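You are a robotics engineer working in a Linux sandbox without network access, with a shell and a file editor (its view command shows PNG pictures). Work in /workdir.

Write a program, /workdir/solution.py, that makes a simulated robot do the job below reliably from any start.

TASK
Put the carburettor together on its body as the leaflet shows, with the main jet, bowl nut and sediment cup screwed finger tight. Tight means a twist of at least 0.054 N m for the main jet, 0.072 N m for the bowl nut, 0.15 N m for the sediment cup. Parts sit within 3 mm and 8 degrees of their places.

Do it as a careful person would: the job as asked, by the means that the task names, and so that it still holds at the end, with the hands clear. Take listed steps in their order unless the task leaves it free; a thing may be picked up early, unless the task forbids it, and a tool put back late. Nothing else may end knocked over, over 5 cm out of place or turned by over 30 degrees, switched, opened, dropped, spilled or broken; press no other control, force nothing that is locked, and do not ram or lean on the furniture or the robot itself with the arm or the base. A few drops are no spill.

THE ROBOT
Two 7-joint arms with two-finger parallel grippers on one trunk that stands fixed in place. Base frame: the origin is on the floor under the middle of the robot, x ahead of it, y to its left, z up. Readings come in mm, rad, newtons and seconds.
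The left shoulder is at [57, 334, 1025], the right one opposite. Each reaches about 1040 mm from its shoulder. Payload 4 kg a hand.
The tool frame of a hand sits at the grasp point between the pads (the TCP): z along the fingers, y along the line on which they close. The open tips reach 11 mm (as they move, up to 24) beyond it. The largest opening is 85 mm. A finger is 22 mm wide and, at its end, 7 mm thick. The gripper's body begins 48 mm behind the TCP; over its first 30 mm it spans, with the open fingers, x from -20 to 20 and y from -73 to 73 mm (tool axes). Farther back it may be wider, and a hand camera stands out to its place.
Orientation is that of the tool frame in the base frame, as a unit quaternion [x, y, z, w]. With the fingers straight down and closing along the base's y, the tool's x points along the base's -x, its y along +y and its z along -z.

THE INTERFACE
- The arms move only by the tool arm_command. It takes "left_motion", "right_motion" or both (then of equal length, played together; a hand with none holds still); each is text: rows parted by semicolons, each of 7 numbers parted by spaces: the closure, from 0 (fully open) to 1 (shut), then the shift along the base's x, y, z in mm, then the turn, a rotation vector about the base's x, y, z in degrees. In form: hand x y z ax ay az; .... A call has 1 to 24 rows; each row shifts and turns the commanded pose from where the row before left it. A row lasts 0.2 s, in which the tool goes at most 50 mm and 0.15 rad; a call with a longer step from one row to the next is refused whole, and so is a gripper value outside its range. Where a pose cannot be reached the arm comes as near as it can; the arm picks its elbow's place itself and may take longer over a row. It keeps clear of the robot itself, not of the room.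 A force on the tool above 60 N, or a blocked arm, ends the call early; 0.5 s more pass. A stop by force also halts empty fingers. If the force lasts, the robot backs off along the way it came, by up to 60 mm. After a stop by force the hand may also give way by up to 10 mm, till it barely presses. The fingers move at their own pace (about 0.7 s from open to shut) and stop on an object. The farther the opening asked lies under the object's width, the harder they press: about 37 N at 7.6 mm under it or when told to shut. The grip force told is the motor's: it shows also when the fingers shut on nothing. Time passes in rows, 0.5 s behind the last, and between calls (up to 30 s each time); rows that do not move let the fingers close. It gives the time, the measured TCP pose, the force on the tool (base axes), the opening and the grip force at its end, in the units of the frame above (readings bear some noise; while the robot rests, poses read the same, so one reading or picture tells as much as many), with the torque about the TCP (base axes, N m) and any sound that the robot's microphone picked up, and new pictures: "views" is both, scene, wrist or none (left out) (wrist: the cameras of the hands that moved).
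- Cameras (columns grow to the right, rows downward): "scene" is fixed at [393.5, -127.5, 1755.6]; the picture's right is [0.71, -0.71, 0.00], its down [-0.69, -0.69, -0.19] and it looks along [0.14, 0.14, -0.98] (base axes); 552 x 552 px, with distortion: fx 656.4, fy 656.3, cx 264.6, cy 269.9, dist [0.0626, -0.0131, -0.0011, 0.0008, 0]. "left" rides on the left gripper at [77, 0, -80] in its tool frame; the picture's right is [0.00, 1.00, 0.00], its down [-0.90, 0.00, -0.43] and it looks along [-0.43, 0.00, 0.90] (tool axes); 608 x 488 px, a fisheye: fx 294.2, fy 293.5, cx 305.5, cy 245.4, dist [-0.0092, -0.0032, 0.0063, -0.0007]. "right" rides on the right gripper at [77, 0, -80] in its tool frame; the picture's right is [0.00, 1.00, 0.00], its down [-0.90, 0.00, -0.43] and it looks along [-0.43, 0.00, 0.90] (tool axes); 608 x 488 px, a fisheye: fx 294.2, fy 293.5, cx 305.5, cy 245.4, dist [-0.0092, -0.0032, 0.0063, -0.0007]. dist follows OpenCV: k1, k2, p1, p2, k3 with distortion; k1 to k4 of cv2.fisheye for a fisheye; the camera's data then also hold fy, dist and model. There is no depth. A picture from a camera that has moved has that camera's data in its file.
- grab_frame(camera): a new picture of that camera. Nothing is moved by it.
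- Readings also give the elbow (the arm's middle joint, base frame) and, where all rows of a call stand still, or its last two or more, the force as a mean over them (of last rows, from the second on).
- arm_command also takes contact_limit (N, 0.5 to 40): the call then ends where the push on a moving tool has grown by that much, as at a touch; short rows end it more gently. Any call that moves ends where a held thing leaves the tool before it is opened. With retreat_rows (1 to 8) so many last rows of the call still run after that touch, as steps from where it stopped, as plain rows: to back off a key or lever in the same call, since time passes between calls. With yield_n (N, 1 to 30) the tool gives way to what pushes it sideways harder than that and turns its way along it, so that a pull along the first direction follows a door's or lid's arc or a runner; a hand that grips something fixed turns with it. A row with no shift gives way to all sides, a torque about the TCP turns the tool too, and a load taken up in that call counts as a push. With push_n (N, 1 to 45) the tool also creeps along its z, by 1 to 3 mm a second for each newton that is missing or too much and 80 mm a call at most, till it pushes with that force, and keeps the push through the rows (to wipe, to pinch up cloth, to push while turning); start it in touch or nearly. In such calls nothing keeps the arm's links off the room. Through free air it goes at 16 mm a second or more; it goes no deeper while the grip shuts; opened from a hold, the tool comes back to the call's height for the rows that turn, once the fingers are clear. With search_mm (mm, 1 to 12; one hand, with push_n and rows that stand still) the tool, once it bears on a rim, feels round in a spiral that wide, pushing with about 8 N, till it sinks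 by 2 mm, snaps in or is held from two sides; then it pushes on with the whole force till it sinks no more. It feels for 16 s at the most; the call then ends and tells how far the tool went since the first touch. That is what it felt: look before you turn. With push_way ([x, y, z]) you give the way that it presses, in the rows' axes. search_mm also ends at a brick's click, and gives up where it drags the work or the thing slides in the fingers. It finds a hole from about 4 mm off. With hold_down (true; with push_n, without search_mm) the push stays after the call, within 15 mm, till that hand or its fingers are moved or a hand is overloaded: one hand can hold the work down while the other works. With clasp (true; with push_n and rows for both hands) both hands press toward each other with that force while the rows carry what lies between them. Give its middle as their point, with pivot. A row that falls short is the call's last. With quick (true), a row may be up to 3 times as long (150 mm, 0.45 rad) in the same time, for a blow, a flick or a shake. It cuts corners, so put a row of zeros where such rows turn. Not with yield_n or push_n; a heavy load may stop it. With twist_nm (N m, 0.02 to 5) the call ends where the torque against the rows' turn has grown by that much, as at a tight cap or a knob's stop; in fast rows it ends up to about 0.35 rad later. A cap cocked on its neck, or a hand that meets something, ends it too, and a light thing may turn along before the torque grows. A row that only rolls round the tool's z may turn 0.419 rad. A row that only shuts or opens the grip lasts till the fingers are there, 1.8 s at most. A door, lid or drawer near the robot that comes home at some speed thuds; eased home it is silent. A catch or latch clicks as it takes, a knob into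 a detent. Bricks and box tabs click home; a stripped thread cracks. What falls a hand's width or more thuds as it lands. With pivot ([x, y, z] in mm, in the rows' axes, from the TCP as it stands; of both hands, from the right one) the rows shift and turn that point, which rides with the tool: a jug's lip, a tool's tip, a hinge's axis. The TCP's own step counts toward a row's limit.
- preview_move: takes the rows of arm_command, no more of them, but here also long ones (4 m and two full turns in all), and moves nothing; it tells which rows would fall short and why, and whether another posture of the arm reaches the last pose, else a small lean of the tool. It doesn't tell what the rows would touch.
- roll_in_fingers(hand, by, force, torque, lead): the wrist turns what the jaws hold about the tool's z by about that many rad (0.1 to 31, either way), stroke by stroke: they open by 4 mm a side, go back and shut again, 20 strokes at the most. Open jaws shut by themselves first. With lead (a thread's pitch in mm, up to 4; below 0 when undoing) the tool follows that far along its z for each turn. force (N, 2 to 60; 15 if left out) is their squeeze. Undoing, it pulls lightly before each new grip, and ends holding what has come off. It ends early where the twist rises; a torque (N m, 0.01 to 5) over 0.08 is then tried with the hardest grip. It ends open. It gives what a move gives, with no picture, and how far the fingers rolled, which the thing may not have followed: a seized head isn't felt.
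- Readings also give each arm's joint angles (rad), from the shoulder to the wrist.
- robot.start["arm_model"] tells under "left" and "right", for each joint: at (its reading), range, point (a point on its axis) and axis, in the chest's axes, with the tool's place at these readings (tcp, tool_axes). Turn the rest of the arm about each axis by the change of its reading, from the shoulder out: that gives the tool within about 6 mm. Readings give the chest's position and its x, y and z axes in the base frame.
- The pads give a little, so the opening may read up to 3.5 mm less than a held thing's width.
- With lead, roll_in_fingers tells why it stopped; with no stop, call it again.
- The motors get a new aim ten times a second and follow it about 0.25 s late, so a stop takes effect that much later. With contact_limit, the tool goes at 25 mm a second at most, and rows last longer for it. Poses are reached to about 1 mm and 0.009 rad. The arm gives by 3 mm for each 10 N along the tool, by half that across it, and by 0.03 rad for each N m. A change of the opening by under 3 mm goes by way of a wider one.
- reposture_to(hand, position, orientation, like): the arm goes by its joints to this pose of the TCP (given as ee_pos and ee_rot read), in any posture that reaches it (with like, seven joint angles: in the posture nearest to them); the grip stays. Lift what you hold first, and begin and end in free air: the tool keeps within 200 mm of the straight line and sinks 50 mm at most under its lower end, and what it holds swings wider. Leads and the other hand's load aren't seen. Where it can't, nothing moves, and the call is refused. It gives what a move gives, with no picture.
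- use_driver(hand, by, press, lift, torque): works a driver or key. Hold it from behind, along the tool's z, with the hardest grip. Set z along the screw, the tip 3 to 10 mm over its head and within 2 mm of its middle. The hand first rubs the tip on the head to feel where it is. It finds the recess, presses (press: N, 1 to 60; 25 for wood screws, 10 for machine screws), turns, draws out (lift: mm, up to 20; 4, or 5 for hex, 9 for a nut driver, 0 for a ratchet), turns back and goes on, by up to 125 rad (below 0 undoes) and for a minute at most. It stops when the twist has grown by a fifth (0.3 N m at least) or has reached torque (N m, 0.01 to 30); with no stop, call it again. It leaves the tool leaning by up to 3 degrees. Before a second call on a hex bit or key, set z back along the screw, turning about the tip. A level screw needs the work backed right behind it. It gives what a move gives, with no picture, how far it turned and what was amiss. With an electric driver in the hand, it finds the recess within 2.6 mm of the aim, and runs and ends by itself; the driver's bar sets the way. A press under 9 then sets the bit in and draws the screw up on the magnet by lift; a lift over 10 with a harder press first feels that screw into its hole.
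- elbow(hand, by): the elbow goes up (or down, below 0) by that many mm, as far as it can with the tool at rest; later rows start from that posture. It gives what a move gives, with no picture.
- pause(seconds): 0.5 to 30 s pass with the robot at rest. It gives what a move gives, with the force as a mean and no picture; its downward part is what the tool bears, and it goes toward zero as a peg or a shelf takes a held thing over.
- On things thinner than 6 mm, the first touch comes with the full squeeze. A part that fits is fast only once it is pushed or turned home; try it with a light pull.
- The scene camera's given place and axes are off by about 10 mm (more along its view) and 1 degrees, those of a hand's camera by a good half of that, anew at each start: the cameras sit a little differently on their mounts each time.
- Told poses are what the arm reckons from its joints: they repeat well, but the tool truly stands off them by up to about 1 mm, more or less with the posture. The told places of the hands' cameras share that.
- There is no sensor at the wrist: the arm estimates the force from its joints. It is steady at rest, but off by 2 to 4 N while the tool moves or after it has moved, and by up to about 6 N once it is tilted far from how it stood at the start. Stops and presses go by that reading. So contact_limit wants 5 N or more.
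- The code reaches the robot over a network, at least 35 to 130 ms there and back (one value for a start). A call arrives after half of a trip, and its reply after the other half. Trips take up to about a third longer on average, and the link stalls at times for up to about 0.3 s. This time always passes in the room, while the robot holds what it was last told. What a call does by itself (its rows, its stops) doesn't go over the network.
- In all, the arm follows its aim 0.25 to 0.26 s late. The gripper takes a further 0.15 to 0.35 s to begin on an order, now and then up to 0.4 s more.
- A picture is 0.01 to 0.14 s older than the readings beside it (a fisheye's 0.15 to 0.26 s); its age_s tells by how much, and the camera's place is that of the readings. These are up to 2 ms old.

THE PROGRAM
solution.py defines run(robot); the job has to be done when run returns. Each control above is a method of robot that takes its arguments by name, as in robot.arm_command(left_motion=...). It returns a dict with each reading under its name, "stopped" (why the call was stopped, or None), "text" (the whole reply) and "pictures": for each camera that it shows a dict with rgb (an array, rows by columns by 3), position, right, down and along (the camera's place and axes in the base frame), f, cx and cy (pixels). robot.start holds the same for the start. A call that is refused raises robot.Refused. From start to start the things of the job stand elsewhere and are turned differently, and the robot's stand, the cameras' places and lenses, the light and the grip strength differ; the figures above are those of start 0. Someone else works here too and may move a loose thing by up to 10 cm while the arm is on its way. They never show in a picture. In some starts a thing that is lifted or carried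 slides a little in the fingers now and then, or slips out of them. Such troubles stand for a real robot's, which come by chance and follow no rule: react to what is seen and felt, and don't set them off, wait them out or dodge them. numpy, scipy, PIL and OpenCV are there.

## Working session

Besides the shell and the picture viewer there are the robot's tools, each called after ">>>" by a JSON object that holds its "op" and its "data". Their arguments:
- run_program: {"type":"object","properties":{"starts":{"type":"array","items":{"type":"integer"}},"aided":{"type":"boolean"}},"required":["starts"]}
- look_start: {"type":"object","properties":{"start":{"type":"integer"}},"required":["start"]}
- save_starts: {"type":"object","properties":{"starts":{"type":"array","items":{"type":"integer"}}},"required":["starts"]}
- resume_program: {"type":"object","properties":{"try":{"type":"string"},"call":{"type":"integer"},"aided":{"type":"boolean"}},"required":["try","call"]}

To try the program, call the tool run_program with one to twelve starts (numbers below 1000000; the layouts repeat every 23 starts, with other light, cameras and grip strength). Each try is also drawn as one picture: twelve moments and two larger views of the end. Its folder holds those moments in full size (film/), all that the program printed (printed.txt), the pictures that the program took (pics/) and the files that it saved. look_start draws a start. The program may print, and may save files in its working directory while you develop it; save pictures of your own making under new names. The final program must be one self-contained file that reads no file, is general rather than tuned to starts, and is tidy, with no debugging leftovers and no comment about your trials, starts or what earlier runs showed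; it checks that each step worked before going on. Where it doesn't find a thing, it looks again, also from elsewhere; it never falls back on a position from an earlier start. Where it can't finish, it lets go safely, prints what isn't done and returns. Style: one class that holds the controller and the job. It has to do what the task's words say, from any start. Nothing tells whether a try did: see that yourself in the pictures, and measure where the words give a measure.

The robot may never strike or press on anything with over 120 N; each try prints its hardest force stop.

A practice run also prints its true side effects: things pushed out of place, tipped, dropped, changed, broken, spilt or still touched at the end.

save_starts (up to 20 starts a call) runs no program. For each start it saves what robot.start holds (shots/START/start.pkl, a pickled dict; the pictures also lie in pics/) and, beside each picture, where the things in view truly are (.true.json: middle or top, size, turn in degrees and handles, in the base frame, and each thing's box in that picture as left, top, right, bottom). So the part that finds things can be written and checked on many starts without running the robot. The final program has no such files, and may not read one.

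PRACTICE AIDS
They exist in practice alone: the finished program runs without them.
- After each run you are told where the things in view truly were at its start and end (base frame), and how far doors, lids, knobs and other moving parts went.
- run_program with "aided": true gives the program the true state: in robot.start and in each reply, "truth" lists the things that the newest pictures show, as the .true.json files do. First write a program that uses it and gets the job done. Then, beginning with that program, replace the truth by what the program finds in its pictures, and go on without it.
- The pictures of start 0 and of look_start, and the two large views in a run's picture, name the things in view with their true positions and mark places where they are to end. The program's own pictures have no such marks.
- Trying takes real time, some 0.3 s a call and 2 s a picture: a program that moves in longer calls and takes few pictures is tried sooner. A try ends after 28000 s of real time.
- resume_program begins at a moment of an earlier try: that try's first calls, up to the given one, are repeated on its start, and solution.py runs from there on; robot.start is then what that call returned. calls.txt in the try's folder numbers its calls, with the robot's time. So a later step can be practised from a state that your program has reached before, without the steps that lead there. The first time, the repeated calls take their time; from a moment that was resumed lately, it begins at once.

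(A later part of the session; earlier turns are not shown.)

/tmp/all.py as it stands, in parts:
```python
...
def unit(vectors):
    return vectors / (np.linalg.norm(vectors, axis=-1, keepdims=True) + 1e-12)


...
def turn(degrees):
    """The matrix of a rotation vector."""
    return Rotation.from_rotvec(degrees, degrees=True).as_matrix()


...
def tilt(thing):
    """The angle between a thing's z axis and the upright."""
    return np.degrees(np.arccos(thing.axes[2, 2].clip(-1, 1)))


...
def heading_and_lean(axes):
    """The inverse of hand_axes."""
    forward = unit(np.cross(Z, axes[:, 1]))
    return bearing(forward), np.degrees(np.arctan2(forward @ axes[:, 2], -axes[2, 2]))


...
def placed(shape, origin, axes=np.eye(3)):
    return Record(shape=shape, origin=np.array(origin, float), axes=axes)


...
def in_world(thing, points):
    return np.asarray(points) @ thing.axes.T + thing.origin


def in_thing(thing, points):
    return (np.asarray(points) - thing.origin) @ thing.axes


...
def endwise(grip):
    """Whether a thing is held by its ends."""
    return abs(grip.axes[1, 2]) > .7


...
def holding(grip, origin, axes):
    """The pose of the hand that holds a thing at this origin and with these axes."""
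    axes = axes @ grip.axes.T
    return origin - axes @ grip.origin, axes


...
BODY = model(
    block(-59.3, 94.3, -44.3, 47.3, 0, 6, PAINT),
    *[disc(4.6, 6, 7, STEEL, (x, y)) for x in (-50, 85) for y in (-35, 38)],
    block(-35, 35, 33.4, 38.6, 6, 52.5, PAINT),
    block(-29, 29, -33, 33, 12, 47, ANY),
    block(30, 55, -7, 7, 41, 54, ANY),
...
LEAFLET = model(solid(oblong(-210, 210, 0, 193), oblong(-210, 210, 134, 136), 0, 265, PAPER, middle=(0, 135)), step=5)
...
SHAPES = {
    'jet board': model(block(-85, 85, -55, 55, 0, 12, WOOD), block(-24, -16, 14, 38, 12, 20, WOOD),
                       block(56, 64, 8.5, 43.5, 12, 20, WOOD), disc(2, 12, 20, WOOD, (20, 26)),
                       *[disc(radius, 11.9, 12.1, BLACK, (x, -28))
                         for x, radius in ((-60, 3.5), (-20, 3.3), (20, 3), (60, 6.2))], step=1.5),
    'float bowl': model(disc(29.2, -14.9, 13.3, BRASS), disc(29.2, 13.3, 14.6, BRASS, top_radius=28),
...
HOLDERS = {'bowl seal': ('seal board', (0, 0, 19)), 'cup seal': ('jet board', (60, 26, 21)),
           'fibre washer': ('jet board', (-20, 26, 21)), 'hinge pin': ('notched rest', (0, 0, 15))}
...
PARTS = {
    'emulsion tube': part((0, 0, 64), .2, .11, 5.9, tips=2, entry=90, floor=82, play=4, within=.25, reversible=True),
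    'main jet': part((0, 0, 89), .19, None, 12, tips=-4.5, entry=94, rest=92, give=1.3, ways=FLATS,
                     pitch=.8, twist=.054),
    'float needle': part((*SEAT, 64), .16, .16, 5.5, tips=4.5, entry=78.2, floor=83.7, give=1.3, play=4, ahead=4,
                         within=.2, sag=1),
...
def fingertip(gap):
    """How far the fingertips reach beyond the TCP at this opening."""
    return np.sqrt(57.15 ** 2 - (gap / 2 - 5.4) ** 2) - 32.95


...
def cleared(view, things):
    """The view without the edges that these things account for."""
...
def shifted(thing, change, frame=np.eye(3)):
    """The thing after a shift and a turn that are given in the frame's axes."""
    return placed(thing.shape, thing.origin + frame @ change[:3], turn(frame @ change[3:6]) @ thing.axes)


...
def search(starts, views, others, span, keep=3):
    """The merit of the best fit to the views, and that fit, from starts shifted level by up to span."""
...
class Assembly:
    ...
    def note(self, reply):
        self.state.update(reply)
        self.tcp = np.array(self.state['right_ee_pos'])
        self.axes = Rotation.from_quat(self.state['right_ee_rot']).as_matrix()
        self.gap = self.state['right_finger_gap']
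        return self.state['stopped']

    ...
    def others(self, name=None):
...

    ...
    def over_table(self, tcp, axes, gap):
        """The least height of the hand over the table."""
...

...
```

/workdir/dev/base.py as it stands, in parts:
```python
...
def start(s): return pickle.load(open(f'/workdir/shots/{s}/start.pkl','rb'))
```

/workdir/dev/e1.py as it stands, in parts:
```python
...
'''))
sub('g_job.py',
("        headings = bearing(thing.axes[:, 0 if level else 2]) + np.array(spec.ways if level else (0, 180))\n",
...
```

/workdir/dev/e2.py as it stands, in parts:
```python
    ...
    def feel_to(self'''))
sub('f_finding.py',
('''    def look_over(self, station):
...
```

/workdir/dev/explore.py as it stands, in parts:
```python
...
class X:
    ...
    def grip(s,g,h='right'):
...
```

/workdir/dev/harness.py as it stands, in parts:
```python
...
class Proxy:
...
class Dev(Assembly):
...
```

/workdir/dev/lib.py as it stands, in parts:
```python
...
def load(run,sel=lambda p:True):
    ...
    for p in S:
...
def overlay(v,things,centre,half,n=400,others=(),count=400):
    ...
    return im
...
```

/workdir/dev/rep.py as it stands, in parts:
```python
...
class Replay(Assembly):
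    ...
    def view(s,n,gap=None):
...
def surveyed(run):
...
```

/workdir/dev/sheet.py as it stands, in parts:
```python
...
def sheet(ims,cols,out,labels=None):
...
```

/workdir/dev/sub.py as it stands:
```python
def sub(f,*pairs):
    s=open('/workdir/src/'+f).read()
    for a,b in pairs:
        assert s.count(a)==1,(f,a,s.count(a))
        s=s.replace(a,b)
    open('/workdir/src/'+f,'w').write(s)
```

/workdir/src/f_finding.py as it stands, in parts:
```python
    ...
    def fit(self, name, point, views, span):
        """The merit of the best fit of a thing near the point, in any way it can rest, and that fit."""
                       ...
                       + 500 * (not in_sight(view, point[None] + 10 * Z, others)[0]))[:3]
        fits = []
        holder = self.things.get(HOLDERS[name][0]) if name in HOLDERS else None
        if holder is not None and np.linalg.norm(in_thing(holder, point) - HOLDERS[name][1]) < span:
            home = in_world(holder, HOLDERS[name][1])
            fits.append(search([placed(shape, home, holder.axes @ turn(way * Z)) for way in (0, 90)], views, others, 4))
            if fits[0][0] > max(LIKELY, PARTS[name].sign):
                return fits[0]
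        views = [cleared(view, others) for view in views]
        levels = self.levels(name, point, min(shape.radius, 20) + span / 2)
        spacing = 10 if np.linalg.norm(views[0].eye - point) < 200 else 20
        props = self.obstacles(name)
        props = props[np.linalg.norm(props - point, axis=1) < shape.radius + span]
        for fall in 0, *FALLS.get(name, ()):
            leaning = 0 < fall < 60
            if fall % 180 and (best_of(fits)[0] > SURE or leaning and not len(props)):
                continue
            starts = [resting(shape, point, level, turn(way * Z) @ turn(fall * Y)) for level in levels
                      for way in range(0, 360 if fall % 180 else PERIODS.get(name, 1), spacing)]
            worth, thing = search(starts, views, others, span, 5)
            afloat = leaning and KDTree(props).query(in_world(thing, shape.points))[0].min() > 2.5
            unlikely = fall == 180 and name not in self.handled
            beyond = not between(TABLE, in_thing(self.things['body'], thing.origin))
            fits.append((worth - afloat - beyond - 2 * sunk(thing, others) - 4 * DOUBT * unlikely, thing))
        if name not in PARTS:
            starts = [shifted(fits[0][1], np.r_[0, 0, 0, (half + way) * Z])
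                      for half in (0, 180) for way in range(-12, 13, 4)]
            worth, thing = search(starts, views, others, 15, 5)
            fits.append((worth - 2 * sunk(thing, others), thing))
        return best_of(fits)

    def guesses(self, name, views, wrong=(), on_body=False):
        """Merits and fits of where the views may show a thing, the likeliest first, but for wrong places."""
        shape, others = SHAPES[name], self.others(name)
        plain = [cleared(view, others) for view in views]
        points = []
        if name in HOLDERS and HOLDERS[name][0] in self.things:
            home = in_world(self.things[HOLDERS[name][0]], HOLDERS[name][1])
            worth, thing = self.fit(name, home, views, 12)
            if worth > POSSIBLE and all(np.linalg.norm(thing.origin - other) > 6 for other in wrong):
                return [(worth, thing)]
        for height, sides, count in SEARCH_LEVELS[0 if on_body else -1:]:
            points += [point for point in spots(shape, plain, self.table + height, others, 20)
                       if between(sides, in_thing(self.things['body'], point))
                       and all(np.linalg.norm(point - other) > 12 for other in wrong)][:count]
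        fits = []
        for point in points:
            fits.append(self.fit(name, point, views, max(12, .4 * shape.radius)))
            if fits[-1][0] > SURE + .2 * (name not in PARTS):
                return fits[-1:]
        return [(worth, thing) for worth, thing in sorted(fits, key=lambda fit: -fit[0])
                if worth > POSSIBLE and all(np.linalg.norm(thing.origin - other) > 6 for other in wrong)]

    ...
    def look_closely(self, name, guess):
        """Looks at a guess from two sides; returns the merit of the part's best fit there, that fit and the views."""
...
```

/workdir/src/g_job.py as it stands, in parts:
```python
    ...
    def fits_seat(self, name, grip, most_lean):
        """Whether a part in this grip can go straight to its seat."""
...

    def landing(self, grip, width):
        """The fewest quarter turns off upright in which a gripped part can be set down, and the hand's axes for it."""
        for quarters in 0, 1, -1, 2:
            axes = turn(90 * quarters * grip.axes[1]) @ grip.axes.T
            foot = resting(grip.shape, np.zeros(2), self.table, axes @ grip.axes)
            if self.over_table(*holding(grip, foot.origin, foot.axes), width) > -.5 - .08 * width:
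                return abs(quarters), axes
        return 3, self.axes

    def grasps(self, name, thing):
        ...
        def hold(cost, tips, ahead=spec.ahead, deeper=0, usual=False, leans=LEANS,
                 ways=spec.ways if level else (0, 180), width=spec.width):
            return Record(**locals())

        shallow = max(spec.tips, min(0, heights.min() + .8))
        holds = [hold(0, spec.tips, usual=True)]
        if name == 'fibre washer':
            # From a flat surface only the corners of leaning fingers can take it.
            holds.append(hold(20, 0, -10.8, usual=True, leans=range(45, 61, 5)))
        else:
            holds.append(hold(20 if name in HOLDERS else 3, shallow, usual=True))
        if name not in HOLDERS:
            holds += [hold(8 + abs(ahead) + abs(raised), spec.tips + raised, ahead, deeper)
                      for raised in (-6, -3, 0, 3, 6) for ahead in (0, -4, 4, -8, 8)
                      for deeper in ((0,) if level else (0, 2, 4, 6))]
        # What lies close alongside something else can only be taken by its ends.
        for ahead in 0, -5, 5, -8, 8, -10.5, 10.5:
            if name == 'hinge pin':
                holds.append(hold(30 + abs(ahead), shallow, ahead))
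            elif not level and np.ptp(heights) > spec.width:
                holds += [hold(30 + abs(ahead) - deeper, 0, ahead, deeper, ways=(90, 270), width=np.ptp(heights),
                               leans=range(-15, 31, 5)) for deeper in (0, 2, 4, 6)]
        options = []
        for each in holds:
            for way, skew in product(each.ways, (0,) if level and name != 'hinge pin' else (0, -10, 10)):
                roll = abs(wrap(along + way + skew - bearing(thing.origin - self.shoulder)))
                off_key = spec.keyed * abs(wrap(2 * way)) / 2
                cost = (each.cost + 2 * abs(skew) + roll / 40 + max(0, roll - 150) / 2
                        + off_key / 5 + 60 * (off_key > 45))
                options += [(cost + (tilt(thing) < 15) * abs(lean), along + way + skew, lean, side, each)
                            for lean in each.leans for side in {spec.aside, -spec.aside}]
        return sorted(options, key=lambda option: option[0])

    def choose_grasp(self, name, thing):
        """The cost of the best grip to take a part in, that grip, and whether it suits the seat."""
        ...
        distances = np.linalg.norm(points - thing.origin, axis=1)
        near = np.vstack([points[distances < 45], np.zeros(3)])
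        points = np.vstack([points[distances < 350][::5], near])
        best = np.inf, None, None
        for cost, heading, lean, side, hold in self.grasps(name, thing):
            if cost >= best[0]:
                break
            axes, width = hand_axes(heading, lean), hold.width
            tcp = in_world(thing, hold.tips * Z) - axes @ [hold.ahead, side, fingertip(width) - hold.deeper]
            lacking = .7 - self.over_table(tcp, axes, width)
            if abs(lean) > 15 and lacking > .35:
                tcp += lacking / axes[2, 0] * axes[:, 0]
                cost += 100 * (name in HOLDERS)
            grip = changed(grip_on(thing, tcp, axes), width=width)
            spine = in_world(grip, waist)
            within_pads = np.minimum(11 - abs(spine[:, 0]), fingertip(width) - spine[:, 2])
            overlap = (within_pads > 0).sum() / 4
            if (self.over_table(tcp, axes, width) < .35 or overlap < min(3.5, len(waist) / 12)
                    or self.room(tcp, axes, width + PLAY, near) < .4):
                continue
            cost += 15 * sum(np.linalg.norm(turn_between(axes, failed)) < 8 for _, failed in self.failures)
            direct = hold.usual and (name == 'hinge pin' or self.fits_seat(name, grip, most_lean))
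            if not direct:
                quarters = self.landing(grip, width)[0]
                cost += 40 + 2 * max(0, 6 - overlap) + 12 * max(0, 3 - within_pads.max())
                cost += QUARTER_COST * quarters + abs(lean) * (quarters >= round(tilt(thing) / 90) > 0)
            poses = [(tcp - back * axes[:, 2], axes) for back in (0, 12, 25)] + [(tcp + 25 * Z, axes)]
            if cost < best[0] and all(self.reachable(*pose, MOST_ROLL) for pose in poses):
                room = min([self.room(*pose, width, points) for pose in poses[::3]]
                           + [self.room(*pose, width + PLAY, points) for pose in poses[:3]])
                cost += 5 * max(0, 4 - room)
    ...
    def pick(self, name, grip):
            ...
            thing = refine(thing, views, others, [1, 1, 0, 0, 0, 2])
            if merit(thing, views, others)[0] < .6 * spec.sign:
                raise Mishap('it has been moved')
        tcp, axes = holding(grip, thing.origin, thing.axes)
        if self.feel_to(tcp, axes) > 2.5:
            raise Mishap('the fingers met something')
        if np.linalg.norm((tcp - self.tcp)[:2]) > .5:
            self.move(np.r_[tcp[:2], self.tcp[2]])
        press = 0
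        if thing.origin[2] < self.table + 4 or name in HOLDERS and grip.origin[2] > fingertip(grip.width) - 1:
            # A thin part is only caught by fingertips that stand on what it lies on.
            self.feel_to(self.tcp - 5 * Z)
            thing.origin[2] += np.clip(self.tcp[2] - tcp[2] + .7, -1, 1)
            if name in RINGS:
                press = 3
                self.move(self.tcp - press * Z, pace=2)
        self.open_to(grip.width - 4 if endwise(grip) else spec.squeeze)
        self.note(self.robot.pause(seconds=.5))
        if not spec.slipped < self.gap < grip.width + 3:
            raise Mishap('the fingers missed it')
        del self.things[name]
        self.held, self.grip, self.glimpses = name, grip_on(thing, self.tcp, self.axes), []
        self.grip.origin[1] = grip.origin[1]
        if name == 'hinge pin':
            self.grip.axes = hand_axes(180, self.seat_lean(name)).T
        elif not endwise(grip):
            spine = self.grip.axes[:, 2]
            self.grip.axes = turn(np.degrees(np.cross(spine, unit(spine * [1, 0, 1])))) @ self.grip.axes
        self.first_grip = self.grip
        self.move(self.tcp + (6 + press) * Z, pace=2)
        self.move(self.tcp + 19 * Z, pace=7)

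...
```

View /tmp/a.png

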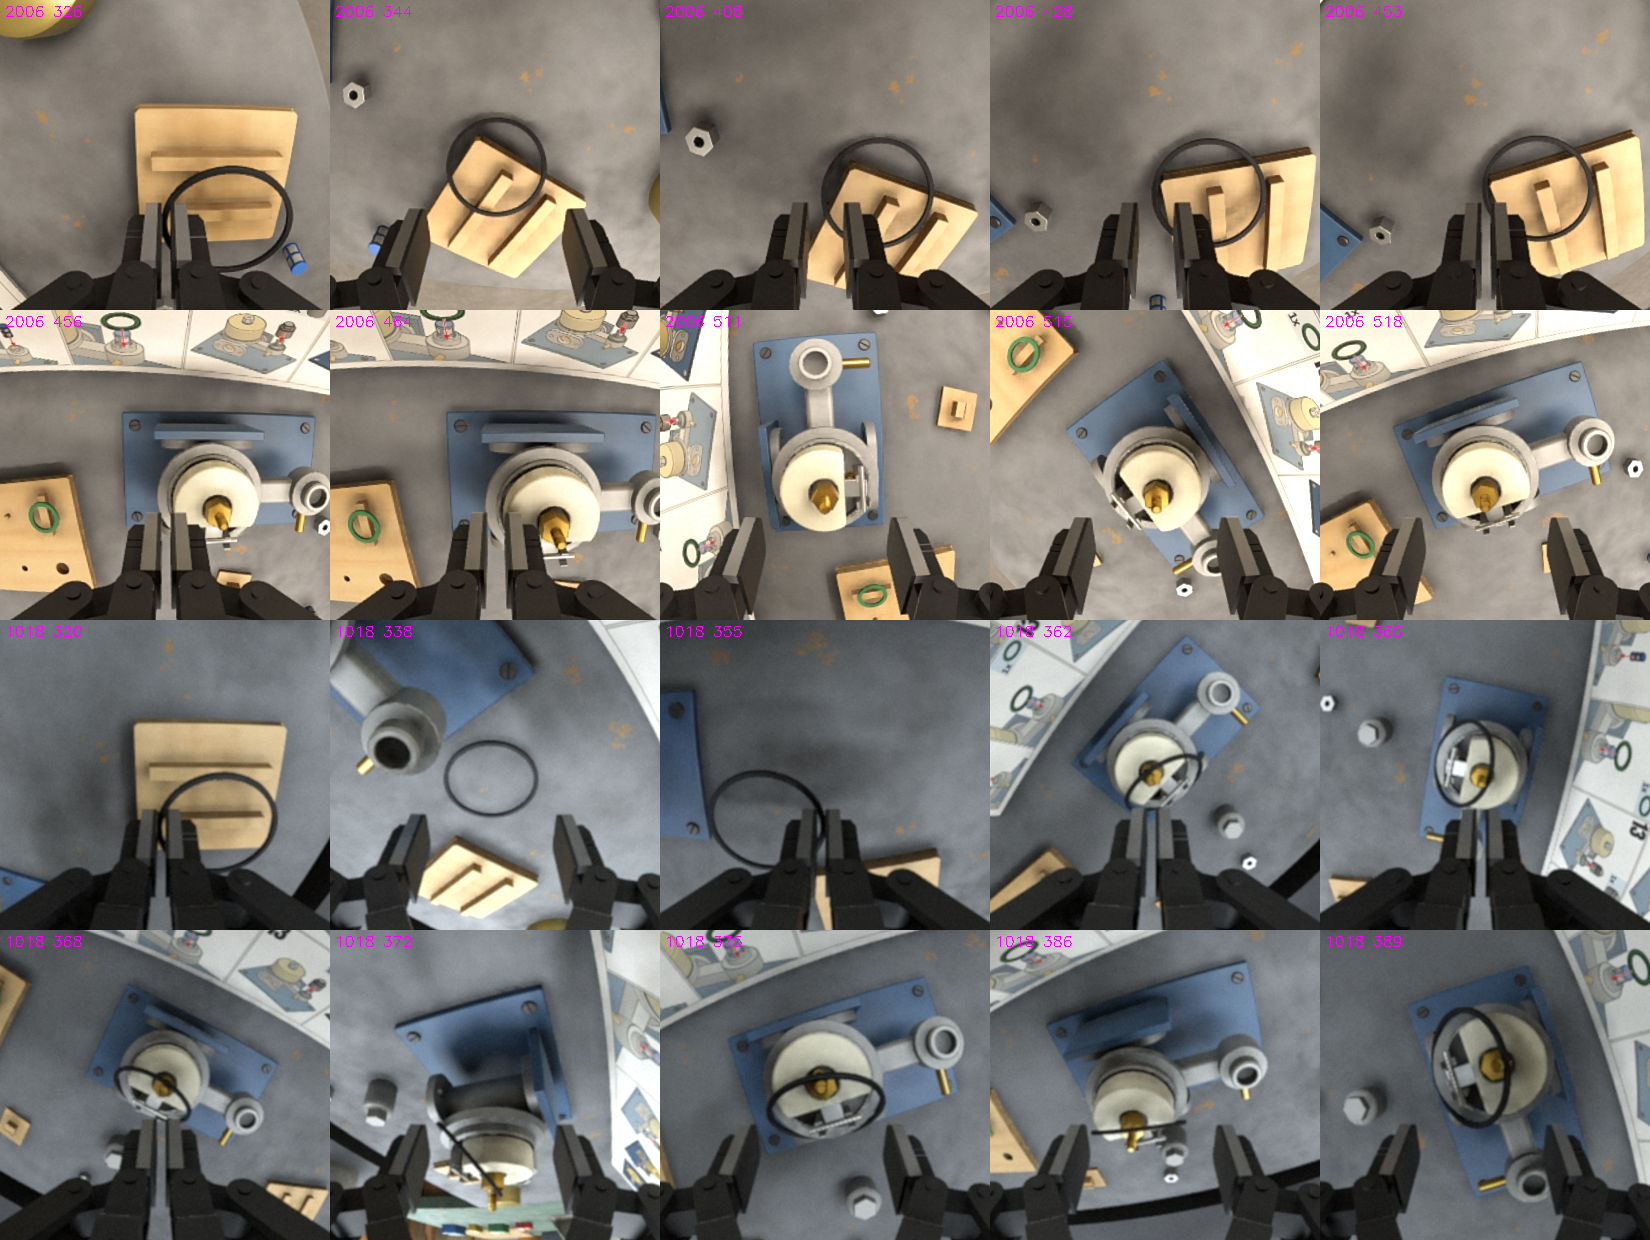

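```bash
cd /workdir/dev && cp -r ../src ../old/src_final_2 && cat > e.py <<'E'
from sub import sub
sub('g_job.py',
('''ways=spec.ways if level else (0, 180), width''','''ways=spec.ways if level or spec.aside else (0, 180), width'''),
('''            for way, skew in product(each.ways, (0,) if level and name != 'hinge pin' else (0, -10, 10)):
''','''            skews = (0,) if spec.aside or level and name != 'hinge pin' else (0, -10, 10)
            for way, skew in product(each.ways, skews):
'''),
('''            tcp = in_world(thing, hold.tips * Z) - axes @ [hold.ahead, side, fingertip(width) - hold.deeper]
''','''            # A ring that is taken by its wall may slope toward it.
            to_wall = side * unit(np.cross(thing.axes[:, 2], axes[:, 0])) if side else np.zeros(3)
            to_wall *= -np.sign(side * to_wall @ axes[:, 1])
            slope = abs(to_wall[2]) / (abs(side) or 1)
            tcp = in_world(thing, hold.tips * Z) + to_wall - axes @ [hold.ahead, 0, fingertip(width) - hold.deeper]
'''),
('''            spine = in_world(grip, waist)
''','''            spine = in_world(grip, waist) + to_wall @ axes
'''),
('''            direct = hold.usual and (name == 'hinge pin' or self.fits_seat(name, grip, most_lean))
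''','''            cost += 40 * slope * (slope > .09)
            direct = hold.usual and slope < .09 and (name == 'hinge pin' or self.fits_seat(name, grip, most_lean))
'''),
('''        press = 0
        if thing.origin[2] < self.table + 4 or name in HOLDERS and grip.origin[2] > fingertip(grip.width) - 1:
''','''        press, spine = 0, grip.axes[:, 2]
        depth = grip.origin[2] + (grip.origin[1] * spine[1] / spine[2] if spec.aside else 0)
        if thing.origin[2] < self.table + 4 or name in HOLDERS and depth > fingertip(grip.width) - 1:
'''),
('''        elif not endwise(grip):
            spine''','''        elif not endwise(grip) and abs(depth - grip.origin[2]) < 2.5:
            spine'''))
sub('f_finding.py',
('''        if name not in PARTS:
            starts = [shifted(fits''','''        if name == 'bowl seal' and np.linalg.norm(in_thing(self.things['body'], point)[:2]) < 45:
            fits.append(self.fit_hooked(views))
        if name not in PARTS:
            starts = [shifted(fits'''),
('''    def guesses(self, name''','''    def fit_hooked(self, views):
        """The merit of the best fit of the bowl seal as hanging aslant from the main jet, and that fit."""
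        name, body = 'bowl seal', self.things['body']
        starts = [placed(SHAPES[name], in_world(body, turn(way * Z) @ [aside, 0, height]),
                         body.axes @ turn(way * Z) @ turn(fall * Y))
                  for way in range(0, 360, 15) for aside, height, fall in ((16, 80, 25), (14, 72, 42), (12, 68, 52))]
        return search(starts, views, self.others(name), 5, 6)

    def guesses(self, name'''))
E
python e.py; cat /tmp/bg.txt; cat > t8.py <<'E'
from rep import *
n='bowl seal'; ims=[]
run,pairs={'a':('069_start2006',[(344,347),(437,440)]),'b':('069_start1018',[(362,365),(372,375)])}[sys.argv[1]]
s=surveyed(run); b=s.things['body']
for m in list(PARTS)[:5]: s.things[m]=placed(SHAPES[m],in_world(b,PARTS[m].seat),b.axes@(turn(-90*Z) if m!='hinge pin' else turn(-90*Z)))
s.things.pop(n); s.handled.add(n)
for pr in pairs:
    V=[s.view(k,60 if k not in(362,365) else 3) for k in pr]; it=iter(V); s.look=lambda *a,**k:next(it); t0=time.time()
    g=placed(SHAPES[n],np.array([761,-240,750.] if sys.argv[1]=='a' else [400,-150,750.]),np.eye(3))
    w,t,_=s.look_closely(n,g); print(pr,round(w,2),t.origin,round(tilt(t)),'%.0fs'%(time.time()-t0),flush=True); t0=time.time()
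    c,gr,d=s.choose_grasp(n,t)
    if gr: P,R=holding(gr,t.origin,t.axes); print('  ',round(c),d,P,np.round(heading_and_lean(R)),gr.origin,gr.axes[:,2],'tips z',(P+fingertip(4.5)*R[:,2])[2],'%.0fs'%(time.time()-t0),flush=True)
    else: print('   none','%.0fs'%(time.time()-t0))
    ims+=[overlay(v,[t],t.origin,45,300,s.others(n),90) for v in V]
sheet(ims,4,'/tmp/%s.png'%sys.argv[1])
E
(timeout 100 python t8.py a > /tmp/p0.txt 2>&1 & timeout 100 python t8.py b > /tmp/p1.txt 2>&1; wait); cat /tmp/p0.txt /tmp/p1.txt; python -c "
import cv2,numpy as np
cv2.imwrite('/tmp/c.png',np.vstack([cv2.imread('/tmp/a.png'),cv2.imread('/tmp/b.png')]))"; cat ../build.sh; tail -32 harness.py
```

```text
(362, 365) 0.32 [ 389.95 -152.7   812.86] 45 13s
   201 False [ 388.3  -197.69  832.7 ] [70. 65.] [  0.12 -13.93  47.19] [ 0.59 -0.69 -0.41] tips z 822.5046649412195 13s
(372, 375) 0.21 [ 409.54 -139.22  747.  ] 0 9s
   none 4s
#!/bin/bash
# build.sh [resume-run part-name] ; STOP=part ; FINAL=1
cd /workdir; cat src/[a-g]_*.py > solution.py
[ -n "$FINAL" ] && exit
sed -i 's/^\( *\)if worth > max(PARTS\[name\].proof, stuck/\1self.report(name, worth, stuck, seat, views)\n&/' solution.py
R=None; [ -n "$1" ] && R="'/workdir/runs/$1/ck_${2// /_}.pkl'" && grep "CHECKPOINT $2 [0-9]" runs/$1/log.txt
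echo "RESUME=$R; STOP='$STOP'" >> solution.py; cat dev/harness.py >> solution.py; [ -n "$EXTRA" ] && cat $EXTRA >> solution.py; python3 -m py_compile solution.py
        try: r=f(s,*a,**k)
        except Mishap:
            if name=='see_grip' and s.held: print('= SLID',s.grip.origin,np.round(s.grip.axes[:,2]*57.3,1)[:2],s.vs(s.held,carried(s.grip,s.tcp,s.axes)))
            raise
        if show: print('=',name,show(s,a,r))
        return r
    setattr(Dev,name,w)
for n in 'locate','pick','set_down','insert','screw','seated','look_over': trace(n,None)
trace('fit',lambda s,a,r:'%.2f '%r[0]+s.vs(a[0],r[1]))
trace('touch',lambda s,a,r:'%s %.2f'%(a[0],r))
trace('roll',lambda s,a,r:'%s %s'%(a,r))
trace('tighten',lambda s,a,r:'%s %s'%(a[0],r))
trace('spot_body',lambda s,a,r:'%.2f %s'%(r[0],r[1] and r[1].origin))
trace('fit_leaflet',lambda s,a,r:'%s true %s'%(in_world(s.things['leaflet'],[0,96,133]),s.T.get('carburettor leaflet',{}).get('centre')))
trace('tube_shows',lambda s,a,r:'%s'%r)
trace('survey',lambda s,a,r:'%s %s table %.2f missing %s'%(s.things['body'].origin,s.mount,s.table,[n for n in SHAPES if n not in s.things]))
trace('choose_grasp',lambda s,a,r:'%s cost %.0f direct %s %s'%(a[0],r[0],r[2],r[1] and (r[1].origin,np.round(heading_and_lean(r[1].axes.T)))))
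trace('see_grip',lambda s,a,r:'%s %s merit %.2f '%(s.grip.origin,np.round(s.grip.axes[:,2]*57.3,1)[:2],merit(s.grip,s.glimpses[-1:])[0])+s.vs(s.held,carried(s.grip,s.tcp,s.axes)))
def run(robot):
    out=sys.stdout; sys.stdout=open('log.txt','w',buffering=1)
    s=Dev.__new__(Dev); s.meta=[]; s.T={}; s.part=None; s.skip=None
    try:
        if RESUME and robot.start['time_s']>1:
            c=pickle.load(open(RESUME,'rb')); vars(s).update(c['v']); s.robot=Proxy(robot,s); s.robot.n=c['n']; s.held=s.grip=None; s.views=[]
            sh={**SHAPES,'body':BODY,'leaflet':LEAFLET}; s.things={k:placed(sh[k],*v) for k,v in c['things'].items()}
            s.skip=c['name']; s.park_left_hand=lambda:None
        else: s.__init__(Proxy(robot,s))
        s.stop=STOP; s.t0=time.time(); print('BEGIN',time.strftime('%H:%M:%S')); s.run()
    except SystemExit: pass
    except Exception: traceback.print_exc(file=sys.stdout); print('CRASH',traceback.format_exc()[-300:],file=out)
    if s.meta and 'things' not in s.meta[-1]: s.flush()
    print('END cpu %.0f real %.0f'%(time.process_time(),time.time()-s.t0))Traceback (most recent call last):
  File "<string>", line 3, in <module>
    cv2.imwrite('/tmp/c.png',np.vstack([cv2.imread('/tmp/a.png'),cv2.imread('/tmp/b.png')]))
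                             ~~~~~~~~~^^^^^^^^^^^^^^^^^^^^^^^^^^^^^^^^^^^^^^^^^^^^^^^^^^^^^
    return _nx.concatenate(arrs, 0, dtype=dtype, casting=casting)
           ~~~~~~~~~~~~~~~^^^^^^^^^^^^^^^^^^^^^^^^^^^^^^^^^^^^^^^
ValueError: all the input array dimensions except for the concatenation axis must match exactly, but along dimension 1, the array at index 0 has size 1650 and the array at index 1 has size 1200
```

View /tmp/c.png

```text
The path /tmp/c.png does not exist. Please provide a valid path.
```

```bash
cd /workdir/dev && grep -n -A3 "def endwise" ../src/*.py; cat > e.py <<'E'
from sub import sub
sub('g_job.py',
('''                 ways=spec.ways if level or spec.aside else (0, 180), width=spec.width):''',
 '''                 ways=spec.ways if level or spec.aside else (0, 180), width=spec.width, aside=spec.aside):'''),
('''for side in {spec.aside, -spec.aside}]''','''for side in {each.aside, -each.aside}]'''),
('''        if name not in HOLDERS:
            holds += [hold(8''','''        if name == 'bowl seal' and not level:
            # Where no finger fits inside it, it is taken across the diameter that is level.
            holds += [hold(30 - deeper, 0, 0, deeper, leans=range(-20, 21, 5), ways=(0, 180), width=59, aside=0)
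                      for deeper in (3, 6)]
        if name not in HOLDERS:
            holds += [hold(8'''),
('''            if (self.over_table(tcp, axes, width) < .35 or overlap < min(3.5, len(waist) / 12)
''','''            if (self.over_table(tcp, axes, width) < .35 or overlap < min(3.5, len(waist) / 12) or slope > .45
'''))
E
python e.py; cat >> t8.py <<'E'
if sys.argv[1]=='b':
    for pr in (362,365),(372,375),(386,389),(392,395),(405,408),(368,379):
        w,t=s.fit_hooked([s.view(k,60 if k>370 else 3) for k in pr]); print(pr,round(w,2),t.origin,round(tilt(t)),flush=True)
else:
    for pr in (511,515),(515,518):
        w,t=s.fit_hooked([s.view(k,60) for k in pr]); print('absent',pr,round(w,2),t.origin,round(tilt(t)),flush=True)
E
(timeout 200 python t8.py a > /tmp/p0.txt 2>&1 & timeout 200 python t8.py b > /tmp/p1.txt 2>&1; wait); cat /tmp/p0.txt /tmp/p1.txt; python -c "
import cv2,numpy as np
cv2.imwrite('/tmp/c.png',np.vstack([cv2.imread('/tmp/a.png'),cv2.imread('/tmp/b.png')]))"; sed -n '290,296p' ../runs/069_start2006/calls.txt | tr '\n' ';'; sed -n '317,324p' ../runs/069_start1018/calls.txt | tr '\n' ';'
```

```text
../src/a_geometry.py:189:def endwise(grip):
../src/a_geometry.py-190-    """Whether a thing is held by its ends."""
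../src/a_geometry.py-191-    return abs(grip.axes[1, 2]) > .7
../src/a_geometry.py-192-
(344, 347) 0.57 [ 762.14 -238.17  750.78] 19 5s
   31 True [ 740.5  -222.17  776.36] [53. -0.] [ 0.07 26.91 25.58] [ 0.33  0.06 -0.94] tips z 752.2448949669351 2s
(437, 440) 0.51 [ 761.24 -241.86  754.22] 14 2s
   7 True [ 743.32 -221.52  777.08] [40.  0.] [ 0.77 27.1  22.86] [ 0.24  0.07 -0.97] tips z 752.9704920608033 0s
absent (511, 515) 0.1 [684.49 -24.55 810.59] 42
absent (515, 518) 0.14 [685.13 -29.38 819.36] 26
(362, 365) 0.32 [ 389.95 -152.7   812.86] 45 8s
   143 False [ 387.75 -152.31  825.54] [-10.  10.] [ 0.    0.   12.87] [-0.57 -0.   -0.82] tips z 801.789302093696 4s
(372, 375) 0.21 [ 409.54 -139.22  747.  ] 0 9s
   none 4s
(362, 365) 0.43 [ 390.75 -152.39  812.37] 47
(372, 375) 0.39 [ 390.82 -152.98  809.28] 49
(386, 389) 0.44 [ 391.39 -153.32  810.15] 50
(392, 395) 0.45 [ 390.96 -153.06  809.81] 48
(405, 408) 0.27 [ 388.52 -157.1   807.83] 50
(368, 379) 0.44 [ 390.21 -153.19  808.79] 47
290 583.8 s arm_command;291 585.4 s arm_command;292 586.8 s arm_command;293 588.3 s arm_command;294 589.4 s pause;295 589.5 s grab_frame;296 593.0 s arm_command;317 642.5 s grab_frame;318 646.3 s arm_command;319 647.3 s arm_command;320 648.9 s arm_command;321 651.9 s arm_command;322 653.0 s pause;323 653.1 s grab_frame;324 658.6 s arm_command;
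```

View /tmp/c.png

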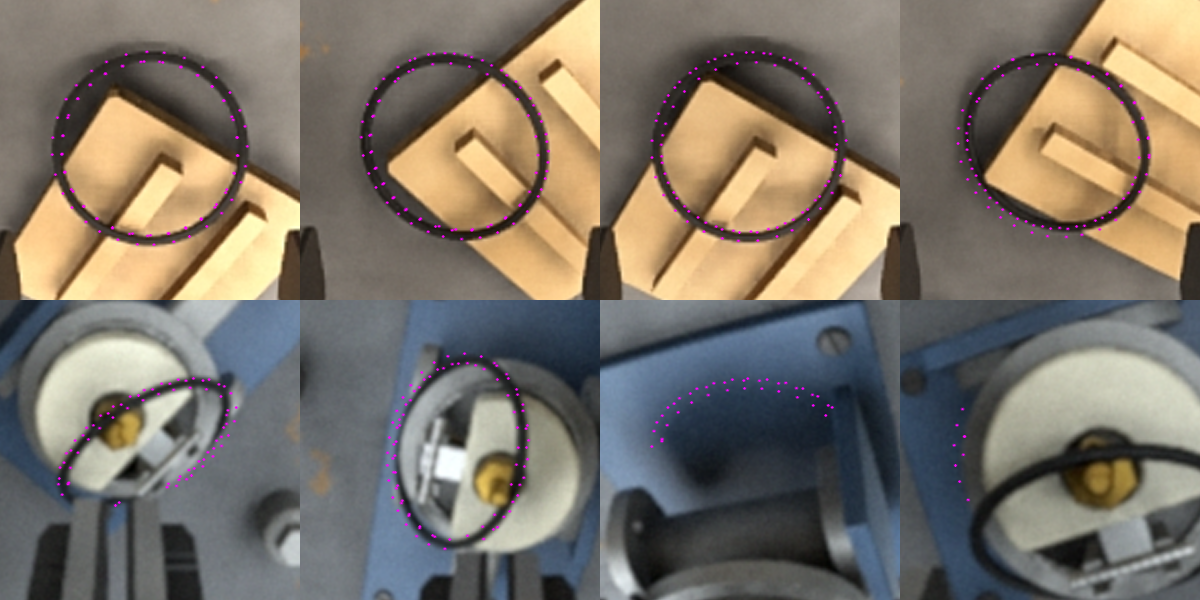

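```bash
cd /workdir/dev && cat > e.py <<'E'
from sub import sub
sub('g_job.py',
('''        press, spine = 0, grip.axes[:, 2]
        depth = grip.origin[2] + (grip.origin[1] * spine[1] / spine[2] if spec.aside else 0)
        if thing.origin[2] < self.table + 4 or name in HOLDERS and depth > fingertip(grip.width) - 1:
''','''        press, sloping = 0, abs(grip.origin[1]) > 10 and 5 < tilt(thing) < 175
        shallow = name in HOLDERS and grip.origin[2] > fingertip(grip.width) - 1
        if sloping or shallow or thing.origin[2] < self.table + 4:
'''),
('''        elif not endwise(grip) and abs(depth - grip.origin[2]) < 2.5:
''','''        elif not (endwise(grip) or sloping):
'''),
('''grip.width - 4 if endwise(grip) else spec.squeeze''','''grip.width - 4 if endwise(grip) or grip.width > spec.width else spec.squeeze'''),
('''        for quarters in 0, 1, -1, 2:
''','''        fall = .5 + .08 * width + 12 * (grip.shape is SHAPES['bowl seal'])
        for quarters in 0, 1, -1, 2:
'''),
('''width) > -.5 - .08 * width:''','''width) > -fall:'''))
sub('f_finding.py',
('''        if name == 'bowl seal' and np.linalg.norm(in_thing(self.things['body'], point)[:2]) < 45:
            fits.append(self.fit_hooked(views))
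''',''),
('''        views = [cleared(view, others) for view in views]
        levels''','''        if name == 'bowl seal' and name in self.handled and np.hypot(*in_thing(self.things['body'], point)[:2]) < 45:
            fits.append(self.fit_hooked(views))
        views = [cleared(view, others) for view in views]
        levels'''))
E
python e.py; cat > mk.py <<'E'
from rep import *
for run,last in ('069_start2006',[735,-205,750.]),('069_start1018',[400,-150,750.]):
    s=surveyed(run); b=s.things['body']
    for m in list(PARTS)[:5]: s.things[m]=placed(SHAPES[m],in_world(b,PARTS[m].seat),b.axes@turn(-90*Z))
    s.things['bowl seal']=placed(SHAPES['bowl seal'],np.array(last),np.eye(3)); s.handled=set(list(PARTS)[:6])
    v={k:getattr(s,k) for k in 'shoulder links hand_length closure table mount failures places handled glimpses'.split()}
    pickle.dump(dict(v=v,things={k:(t.origin,t.axes) for k,t in s.things.items()}),open(f'/workdir/runs/{run}/mine.pkl','wb'))
E
python mk.py; cat > x9.py <<'E'
def run(robot):
    out=sys.stdout; sys.stdout=open('log.txt','w',buffering=1)
    s=Dev.__new__(Dev); s.meta=[]; s.T={}; s.part=None
    c=pickle.load(open('/workdir/runs/069_start%d/mine.pkl'%(2006 if robot.start['right_ee_pos'][0]>560 else 1018),'rb')); vars(s).update(c['v'])
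    s.robot=Proxy(robot,s); s.held=s.grip=None; s.state={}; s.note(robot.start); s.closure=1-s.gap/85
    sh={**SHAPES,'body':BODY,'leaflet':LEAFLET}; s.things={k:placed(sh[k],*v) for k,v in c['things'].items()}
    s.skip='bowl seal'; s.park_left_hand=lambda:None; s.stop='float bowl'; s.t0=time.time(); s.mishaps=5
    try: s.run()
    except SystemExit: pass
    except Exception: traceback.print_exc(file=sys.stdout); print('CRASH',traceback.format_exc()[-300:],file=out)
    sys.stdout=out; print(''.join(l[:170].rstrip()+'\n' for l in open('log.txt') if not l.startswith('   #')))
E
cd ..; EXTRA=dev/x9.py ./build.sh
```

```text
(no output)
```

>>> {"op": "resume_program", "data": {"try": "069_start2006", "call": 292}}

```text
start 2006: the program ran to its end; ended at 785 s after 104 calls; force stops 0; side effects: seal board is still touched; float carb bowl seal is still touched; picture: runs/071_start2006/film.png
truly, at the start (base frame, mm): emulsion tube middle [611.0, -93.0, 750.0], turned 70.0 degrees; float needle middle [414.0, 111.0, 750.0], turned -71.0 degrees; float middle [460.0, 229.0, 748.0], turned 60.0 degrees; hinge pin middle [626.0, -135.0, 755.0], turned -57.0 degrees; bowl seal middle [739.0, -271.0, 759.0], turned -70.0 degrees; float bowl middle [858.0, -344.0, 755.0], turned -154.0 degrees; fibre washer middle [505.0, 80.0, 761.0], turned -39.0 degrees; fuel strainer middle [658.0, -234.0, 751.0], turned -107.0 degrees; cup seal middle [568.0, 30.0, 761.0], turned -39.0 degrees; main jet middle [596.0, 214.0, 754.0], turned 57.0 degrees; bowl nut middle [726.0, -151.0, 745.0], turned 21.0 degrees; sediment cup middle [908.0, -228.0, 756.0], turned 20.0 degrees; jet board middle [505.0, 47.0, 750.0], turned -39.0 degrees; notched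 rest middle [625.0, -136.0, 747.0], turned -57.0 degrees; seal board middle [739.0, -271.0, 749.0], turned -70.0 degrees; door lever middle [357.0, 585.0, 1021.0], turned to -0.0 degrees (shut 0.0, open 40.0)
truly, at the end (base frame, mm): emulsion tube middle [679.0, -36.0, 804.0], turned 102.0 degrees; float middle [679.0, -35.0, 814.0], turned -46.0 degrees; hinge pin middle [665.0, -50.0, 819.0], turned -44.0 degrees; bowl seal middle [757.0, -255.0, 753.0], turned -97.0 degrees; float bowl middle [858.0, -344.0, 755.0], turned -154.0 degrees; fibre washer middle [505.0, 80.0, 761.0], turned -39.0 degrees; fuel strainer middle [658.0, -234.0, 751.0], turned -107.0 degrees; cup seal middle [568.0, 30.0, 761.0], turned -39.0 degrees; main jet middle [679.0, -35.0, 829.0], turned 14.0 degrees; bowl nut middle [726.0, -151.0, 745.0], turned 21.0 degrees; sediment cup middle [908.0, -228.0, 756.0], turned 20.0 degrees; seal board middle [733.0, -282.0, 749.0], turned -81.0 degrees; notched rest middle [625.0, -136.0, 747.0], turned -57.0 degrees; door lever middle [357.0, 585.0, 1021.0], turned to -0.0 degrees (shut 0.0, open 40.0); carburettor leaflet middle [821.0, 61.0, 873.0], turned -49.0 degrees; jet board middle [505.0, 47.0, 750.0], turned -39.0 degrees
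truly, parts that move: door lever turns from 0 (shut) to 40 (open) degrees: -0 at the start, -0 to -0 on the way, -0 at the end
CHECKPOINT bowl seal 0 cpu 1 real 0
> locate bowl seal
= fit 0.53 seal board at [ 738.76 -271.63  740.02] tilt 0
= fit -0.09 seal board at [ 634.19 -130.35  740.  ] tilt 0
= fit -0.04 bowl seal at [ 724.73 -202.95  757.72] tilt 34
> look_over
= fit -0.05 bowl seal at [ 734.2  -275.99  759.02] tilt 0
= fit 0.04 bowl seal at [721.37 -66.97 801.01] tilt 0
= fit 0.00 bowl seal at [ 714.76 -101.95  747.  ] tilt 0
= fit 0.44 bowl seal at [ 761.49 -239.52  750.99] tilt 0
= fit 0.55 bowl seal at [ 762.04 -239.54  750.29] tilt 18
= choose_grasp bowl seal cost 33 direct True (array([ 0.06, 26.92, 25.48]), array([41., 18.]))
> pick bowl seal
bowl seal: the fingers missed it
> recover
> locate bowl seal
= fit 0.34 bowl seal at [ 764.75 -241.19  755.82] tilt 30
= choose_grasp bowl seal cost 53 direct False (array([ 1.38, 27.1 , 23.83]), array([ 6., 26.]))
> pick bowl seal
bowl seal: the fingers missed it
> recover
> locate bowl seal
= fit 0.55 bowl seal at [ 762.25 -245.61  749.96] tilt 18
= choose_grasp bowl seal cost 65 direct True (array([ 0.06, 26.92, 25.44]), array([ 8., 18.]))
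> pick bowl seal
bowl seal: the fingers missed it
> recover
> locate bowl seal
= fit 0.47 bowl seal at [ 761.81 -249.45  749.26] tilt 19
= choose_grasp bowl seal cost 37 direct True (array([ 0.06, 26.95, 23.92]), array([15., 19.]))
> pick bowl seal
bowl seal: the fingers missed it
> recover
> locate bowl seal
= fit 0.48 bowl seal at [ 762.34 -251.49  754.62] tilt 14
= choose_grasp bowl seal cost 12 direct True (array([ 0.73, 27.01, 21.54]), array([21., 13.]))
> pick bowl seal
bowl seal: the fingers missed it
```

>>> {"op": "resume_program", "data": {"try": "069_start1018", "call": 320}}

```text
start 1018: the program ran to its end; ended at 870 s after 126 calls; force stops 0; side effects: none; picture: runs/072_start1018/film.png
truly, at the start (base frame, mm): emulsion tube middle [460.0, -151.0, 750.0], turned -150.0 degrees; float needle middle [323.0, -28.0, 750.0], turned 111.0 degrees; float middle [538.0, 125.0, 748.0], turned -71.0 degrees; hinge pin middle [272.0, -43.0, 755.0], turned -97.0 degrees; bowl seal middle [310.0, -363.0, 759.0], turned -76.0 degrees; float bowl middle [310.0, -504.0, 755.0], turned -171.0 degrees; fibre washer middle [401.0, 100.0, 761.0], turned -98.0 degrees; fuel strainer middle [239.0, 59.0, 751.0], turned 120.0 degrees; cup seal middle [390.0, 20.0, 761.0], turned -98.0 degrees; main jet middle [313.0, -243.0, 754.0], turned -101.0 degrees; bowl nut middle [254.0, -136.0, 745.0], turned 159.0 degrees; sediment cup middle [308.0, -154.0, 756.0], turned -167.0 degrees; carburettor leaflet middle [585.0, -203.0, 873.0], turned -87.0 degrees; seal board middle [310.0, -363.0, 749.0], turned -76.0 degrees; jet board middle [372.0, 83.0, 750.0], turned -98.0 degrees; notched rest middle [271.0, -43.0, 747.0], turned -97.0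 degrees
truly, at the end (base frame, mm): emulsion tube middle [405.0, -155.0, 804.0], turned 36.0 degrees; float needle middle [390.0, -155.0, 804.0], turned 57.0 degrees; float middle [405.0, -154.0, 814.0], turned -87.0 degrees; hinge pin middle [385.0, -155.0, 819.0], turned -91.0 degrees; bowl seal middle [391.0, -155.0, 811.0], turned 49.0 degrees; float bowl middle [310.0, -504.0, 755.0], turned -171.0 degrees; fibre washer middle [401.0, 100.0, 761.0], turned -98.0 degrees; fuel strainer middle [239.0, 59.0, 751.0], turned 120.0 degrees; cup seal middle [390.0, 20.0, 761.0], turned -98.0 degrees; main jet middle [405.0, -155.0, 829.0], turned -90.0 degrees; bowl nut middle [254.0, -136.0, 745.0], turned 159.0 degrees; sediment cup middle [308.0, -154.0, 756.0], turned -167.0 degrees; notched rest middle [271.0, -43.0, 747.0], turned -97.0 degrees; carburettor leaflet middle [585.0, -203.0, 873.0], turned -87.0 degrees; seal board middle [310.0, -363.0, 749.0], turned -76.0 degrees; jet board middle [372.0, 83.0, 750.0], turned -98.0 degrees
CHECKPOINT bowl seal 0 cpu 1 real 0
> seated bowl seal
SEAT bowl seal 0.10 stuck 0.15 (array([-0.03, -0.74, 12.25]), 4) | true False
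SEAT bowl seal 0.10 stuck 0.13 (array([-0.23, -0.4 , 12.43]), 1) | true False
> locate bowl seal
= fit 0.38 bowl seal at [ 389.99 -152.89  811.36] tilt 46
= choose_grasp bowl seal cost 74 direct False (array([-0.  , -0.  , 12.87]), array([180., -26.]))
> pick bowl seal
= see_grip [-0.58 -0.08 16.89] [-23.8   1. ] merit 0.66 bowl seal at [ 391.53 -152.39  832.14] tilt 45
> set_down
= choose_grasp bowl seal cost 20 direct True (array([ -0.  , -26.95,  23.91]), array([-86.,  -0.]))
bowl seal: it slipped out of the fingers
> recover
> locate bowl seal
= fit 0.59 bowl seal at [ 393.34 -153.31  813.34] tilt 39
= choose_grasp bowl seal cost 73 direct False (array([ 0.  ,  0.  , 12.87]), array([-175.,  -29.]))
> pick bowl seal
= see_grip [-0.36 -0.05 16.62] [-28.3   0.9] merit 0.68 bowl seal at [ 393.47 -153.05  834.46] tilt 40
> set_down
= choose_grasp bowl seal cost 20 direct True (array([ -0.  , -26.95,  23.91]), array([-86.,   0.]))
bowl seal: it slipped out of the fingers
> recover
> locate bowl seal
= fit 0.47 bowl seal at [ 390.84 -156.55  809.64] tilt 47
= choose_grasp bowl seal cost 76 direct False (array([ 0.  , -0.  , 15.87]), array([180., -32.]))
> pick bowl seal
= see_grip [-0.91 -0.04 20.69] [-26.3  -0.8] merit 0.70 bowl seal at [ 391.05 -155.54  830.17] tilt 42
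> set_down
= choose_grasp bowl seal cost 20 direct True (array([ 0.  , 26.95, 23.91]), array([85.,  0.]))
bowl seal: it slipped out of the fingers
> recover
> locate bowl seal
= fit 0.49 bowl seal at [ 391.25 -155.1   809.68] tilt 47
= choose_grasp bowl seal cost 76 direct False (array([-0.  ,  0.  , 15.87]), array([179., -32.]))
> pick bowl seal
= see_grip [ 0.05 -0.04 17.82] [-27.8   1.3] merit 0.68 bowl seal at [ 390.94 -154.85  832.73] tilt 44
> set_down
= choose_grasp bowl seal cost 20 direct True (array([ 0.  , 26.95, 23.91]), array([-87.,   0.]))
bowl seal: it slipped out of the fingers
> recover
> locate bowl seal
= fit 0.51 bowl seal at [ 391.05 -153.89  810.11] tilt 47
= choose_grasp bowl seal cost 76 direct False (array([ 0.  ,  0.  , 15.87]), array([178., -32.]))
> pick bowl seal
= see_grip [ 0.29  0.03 16.26] [-29.4   0.6] merit 0.62 bowl seal at [ 390.57 -154.28  834.66] tilt 46
> set_down
= choose_grasp bowl seal cost 20 direct True (array([ -0.  , -26.95,  23.91]), array([-101.,    0.]))
bowl seal: it slipped out of the fingers
```

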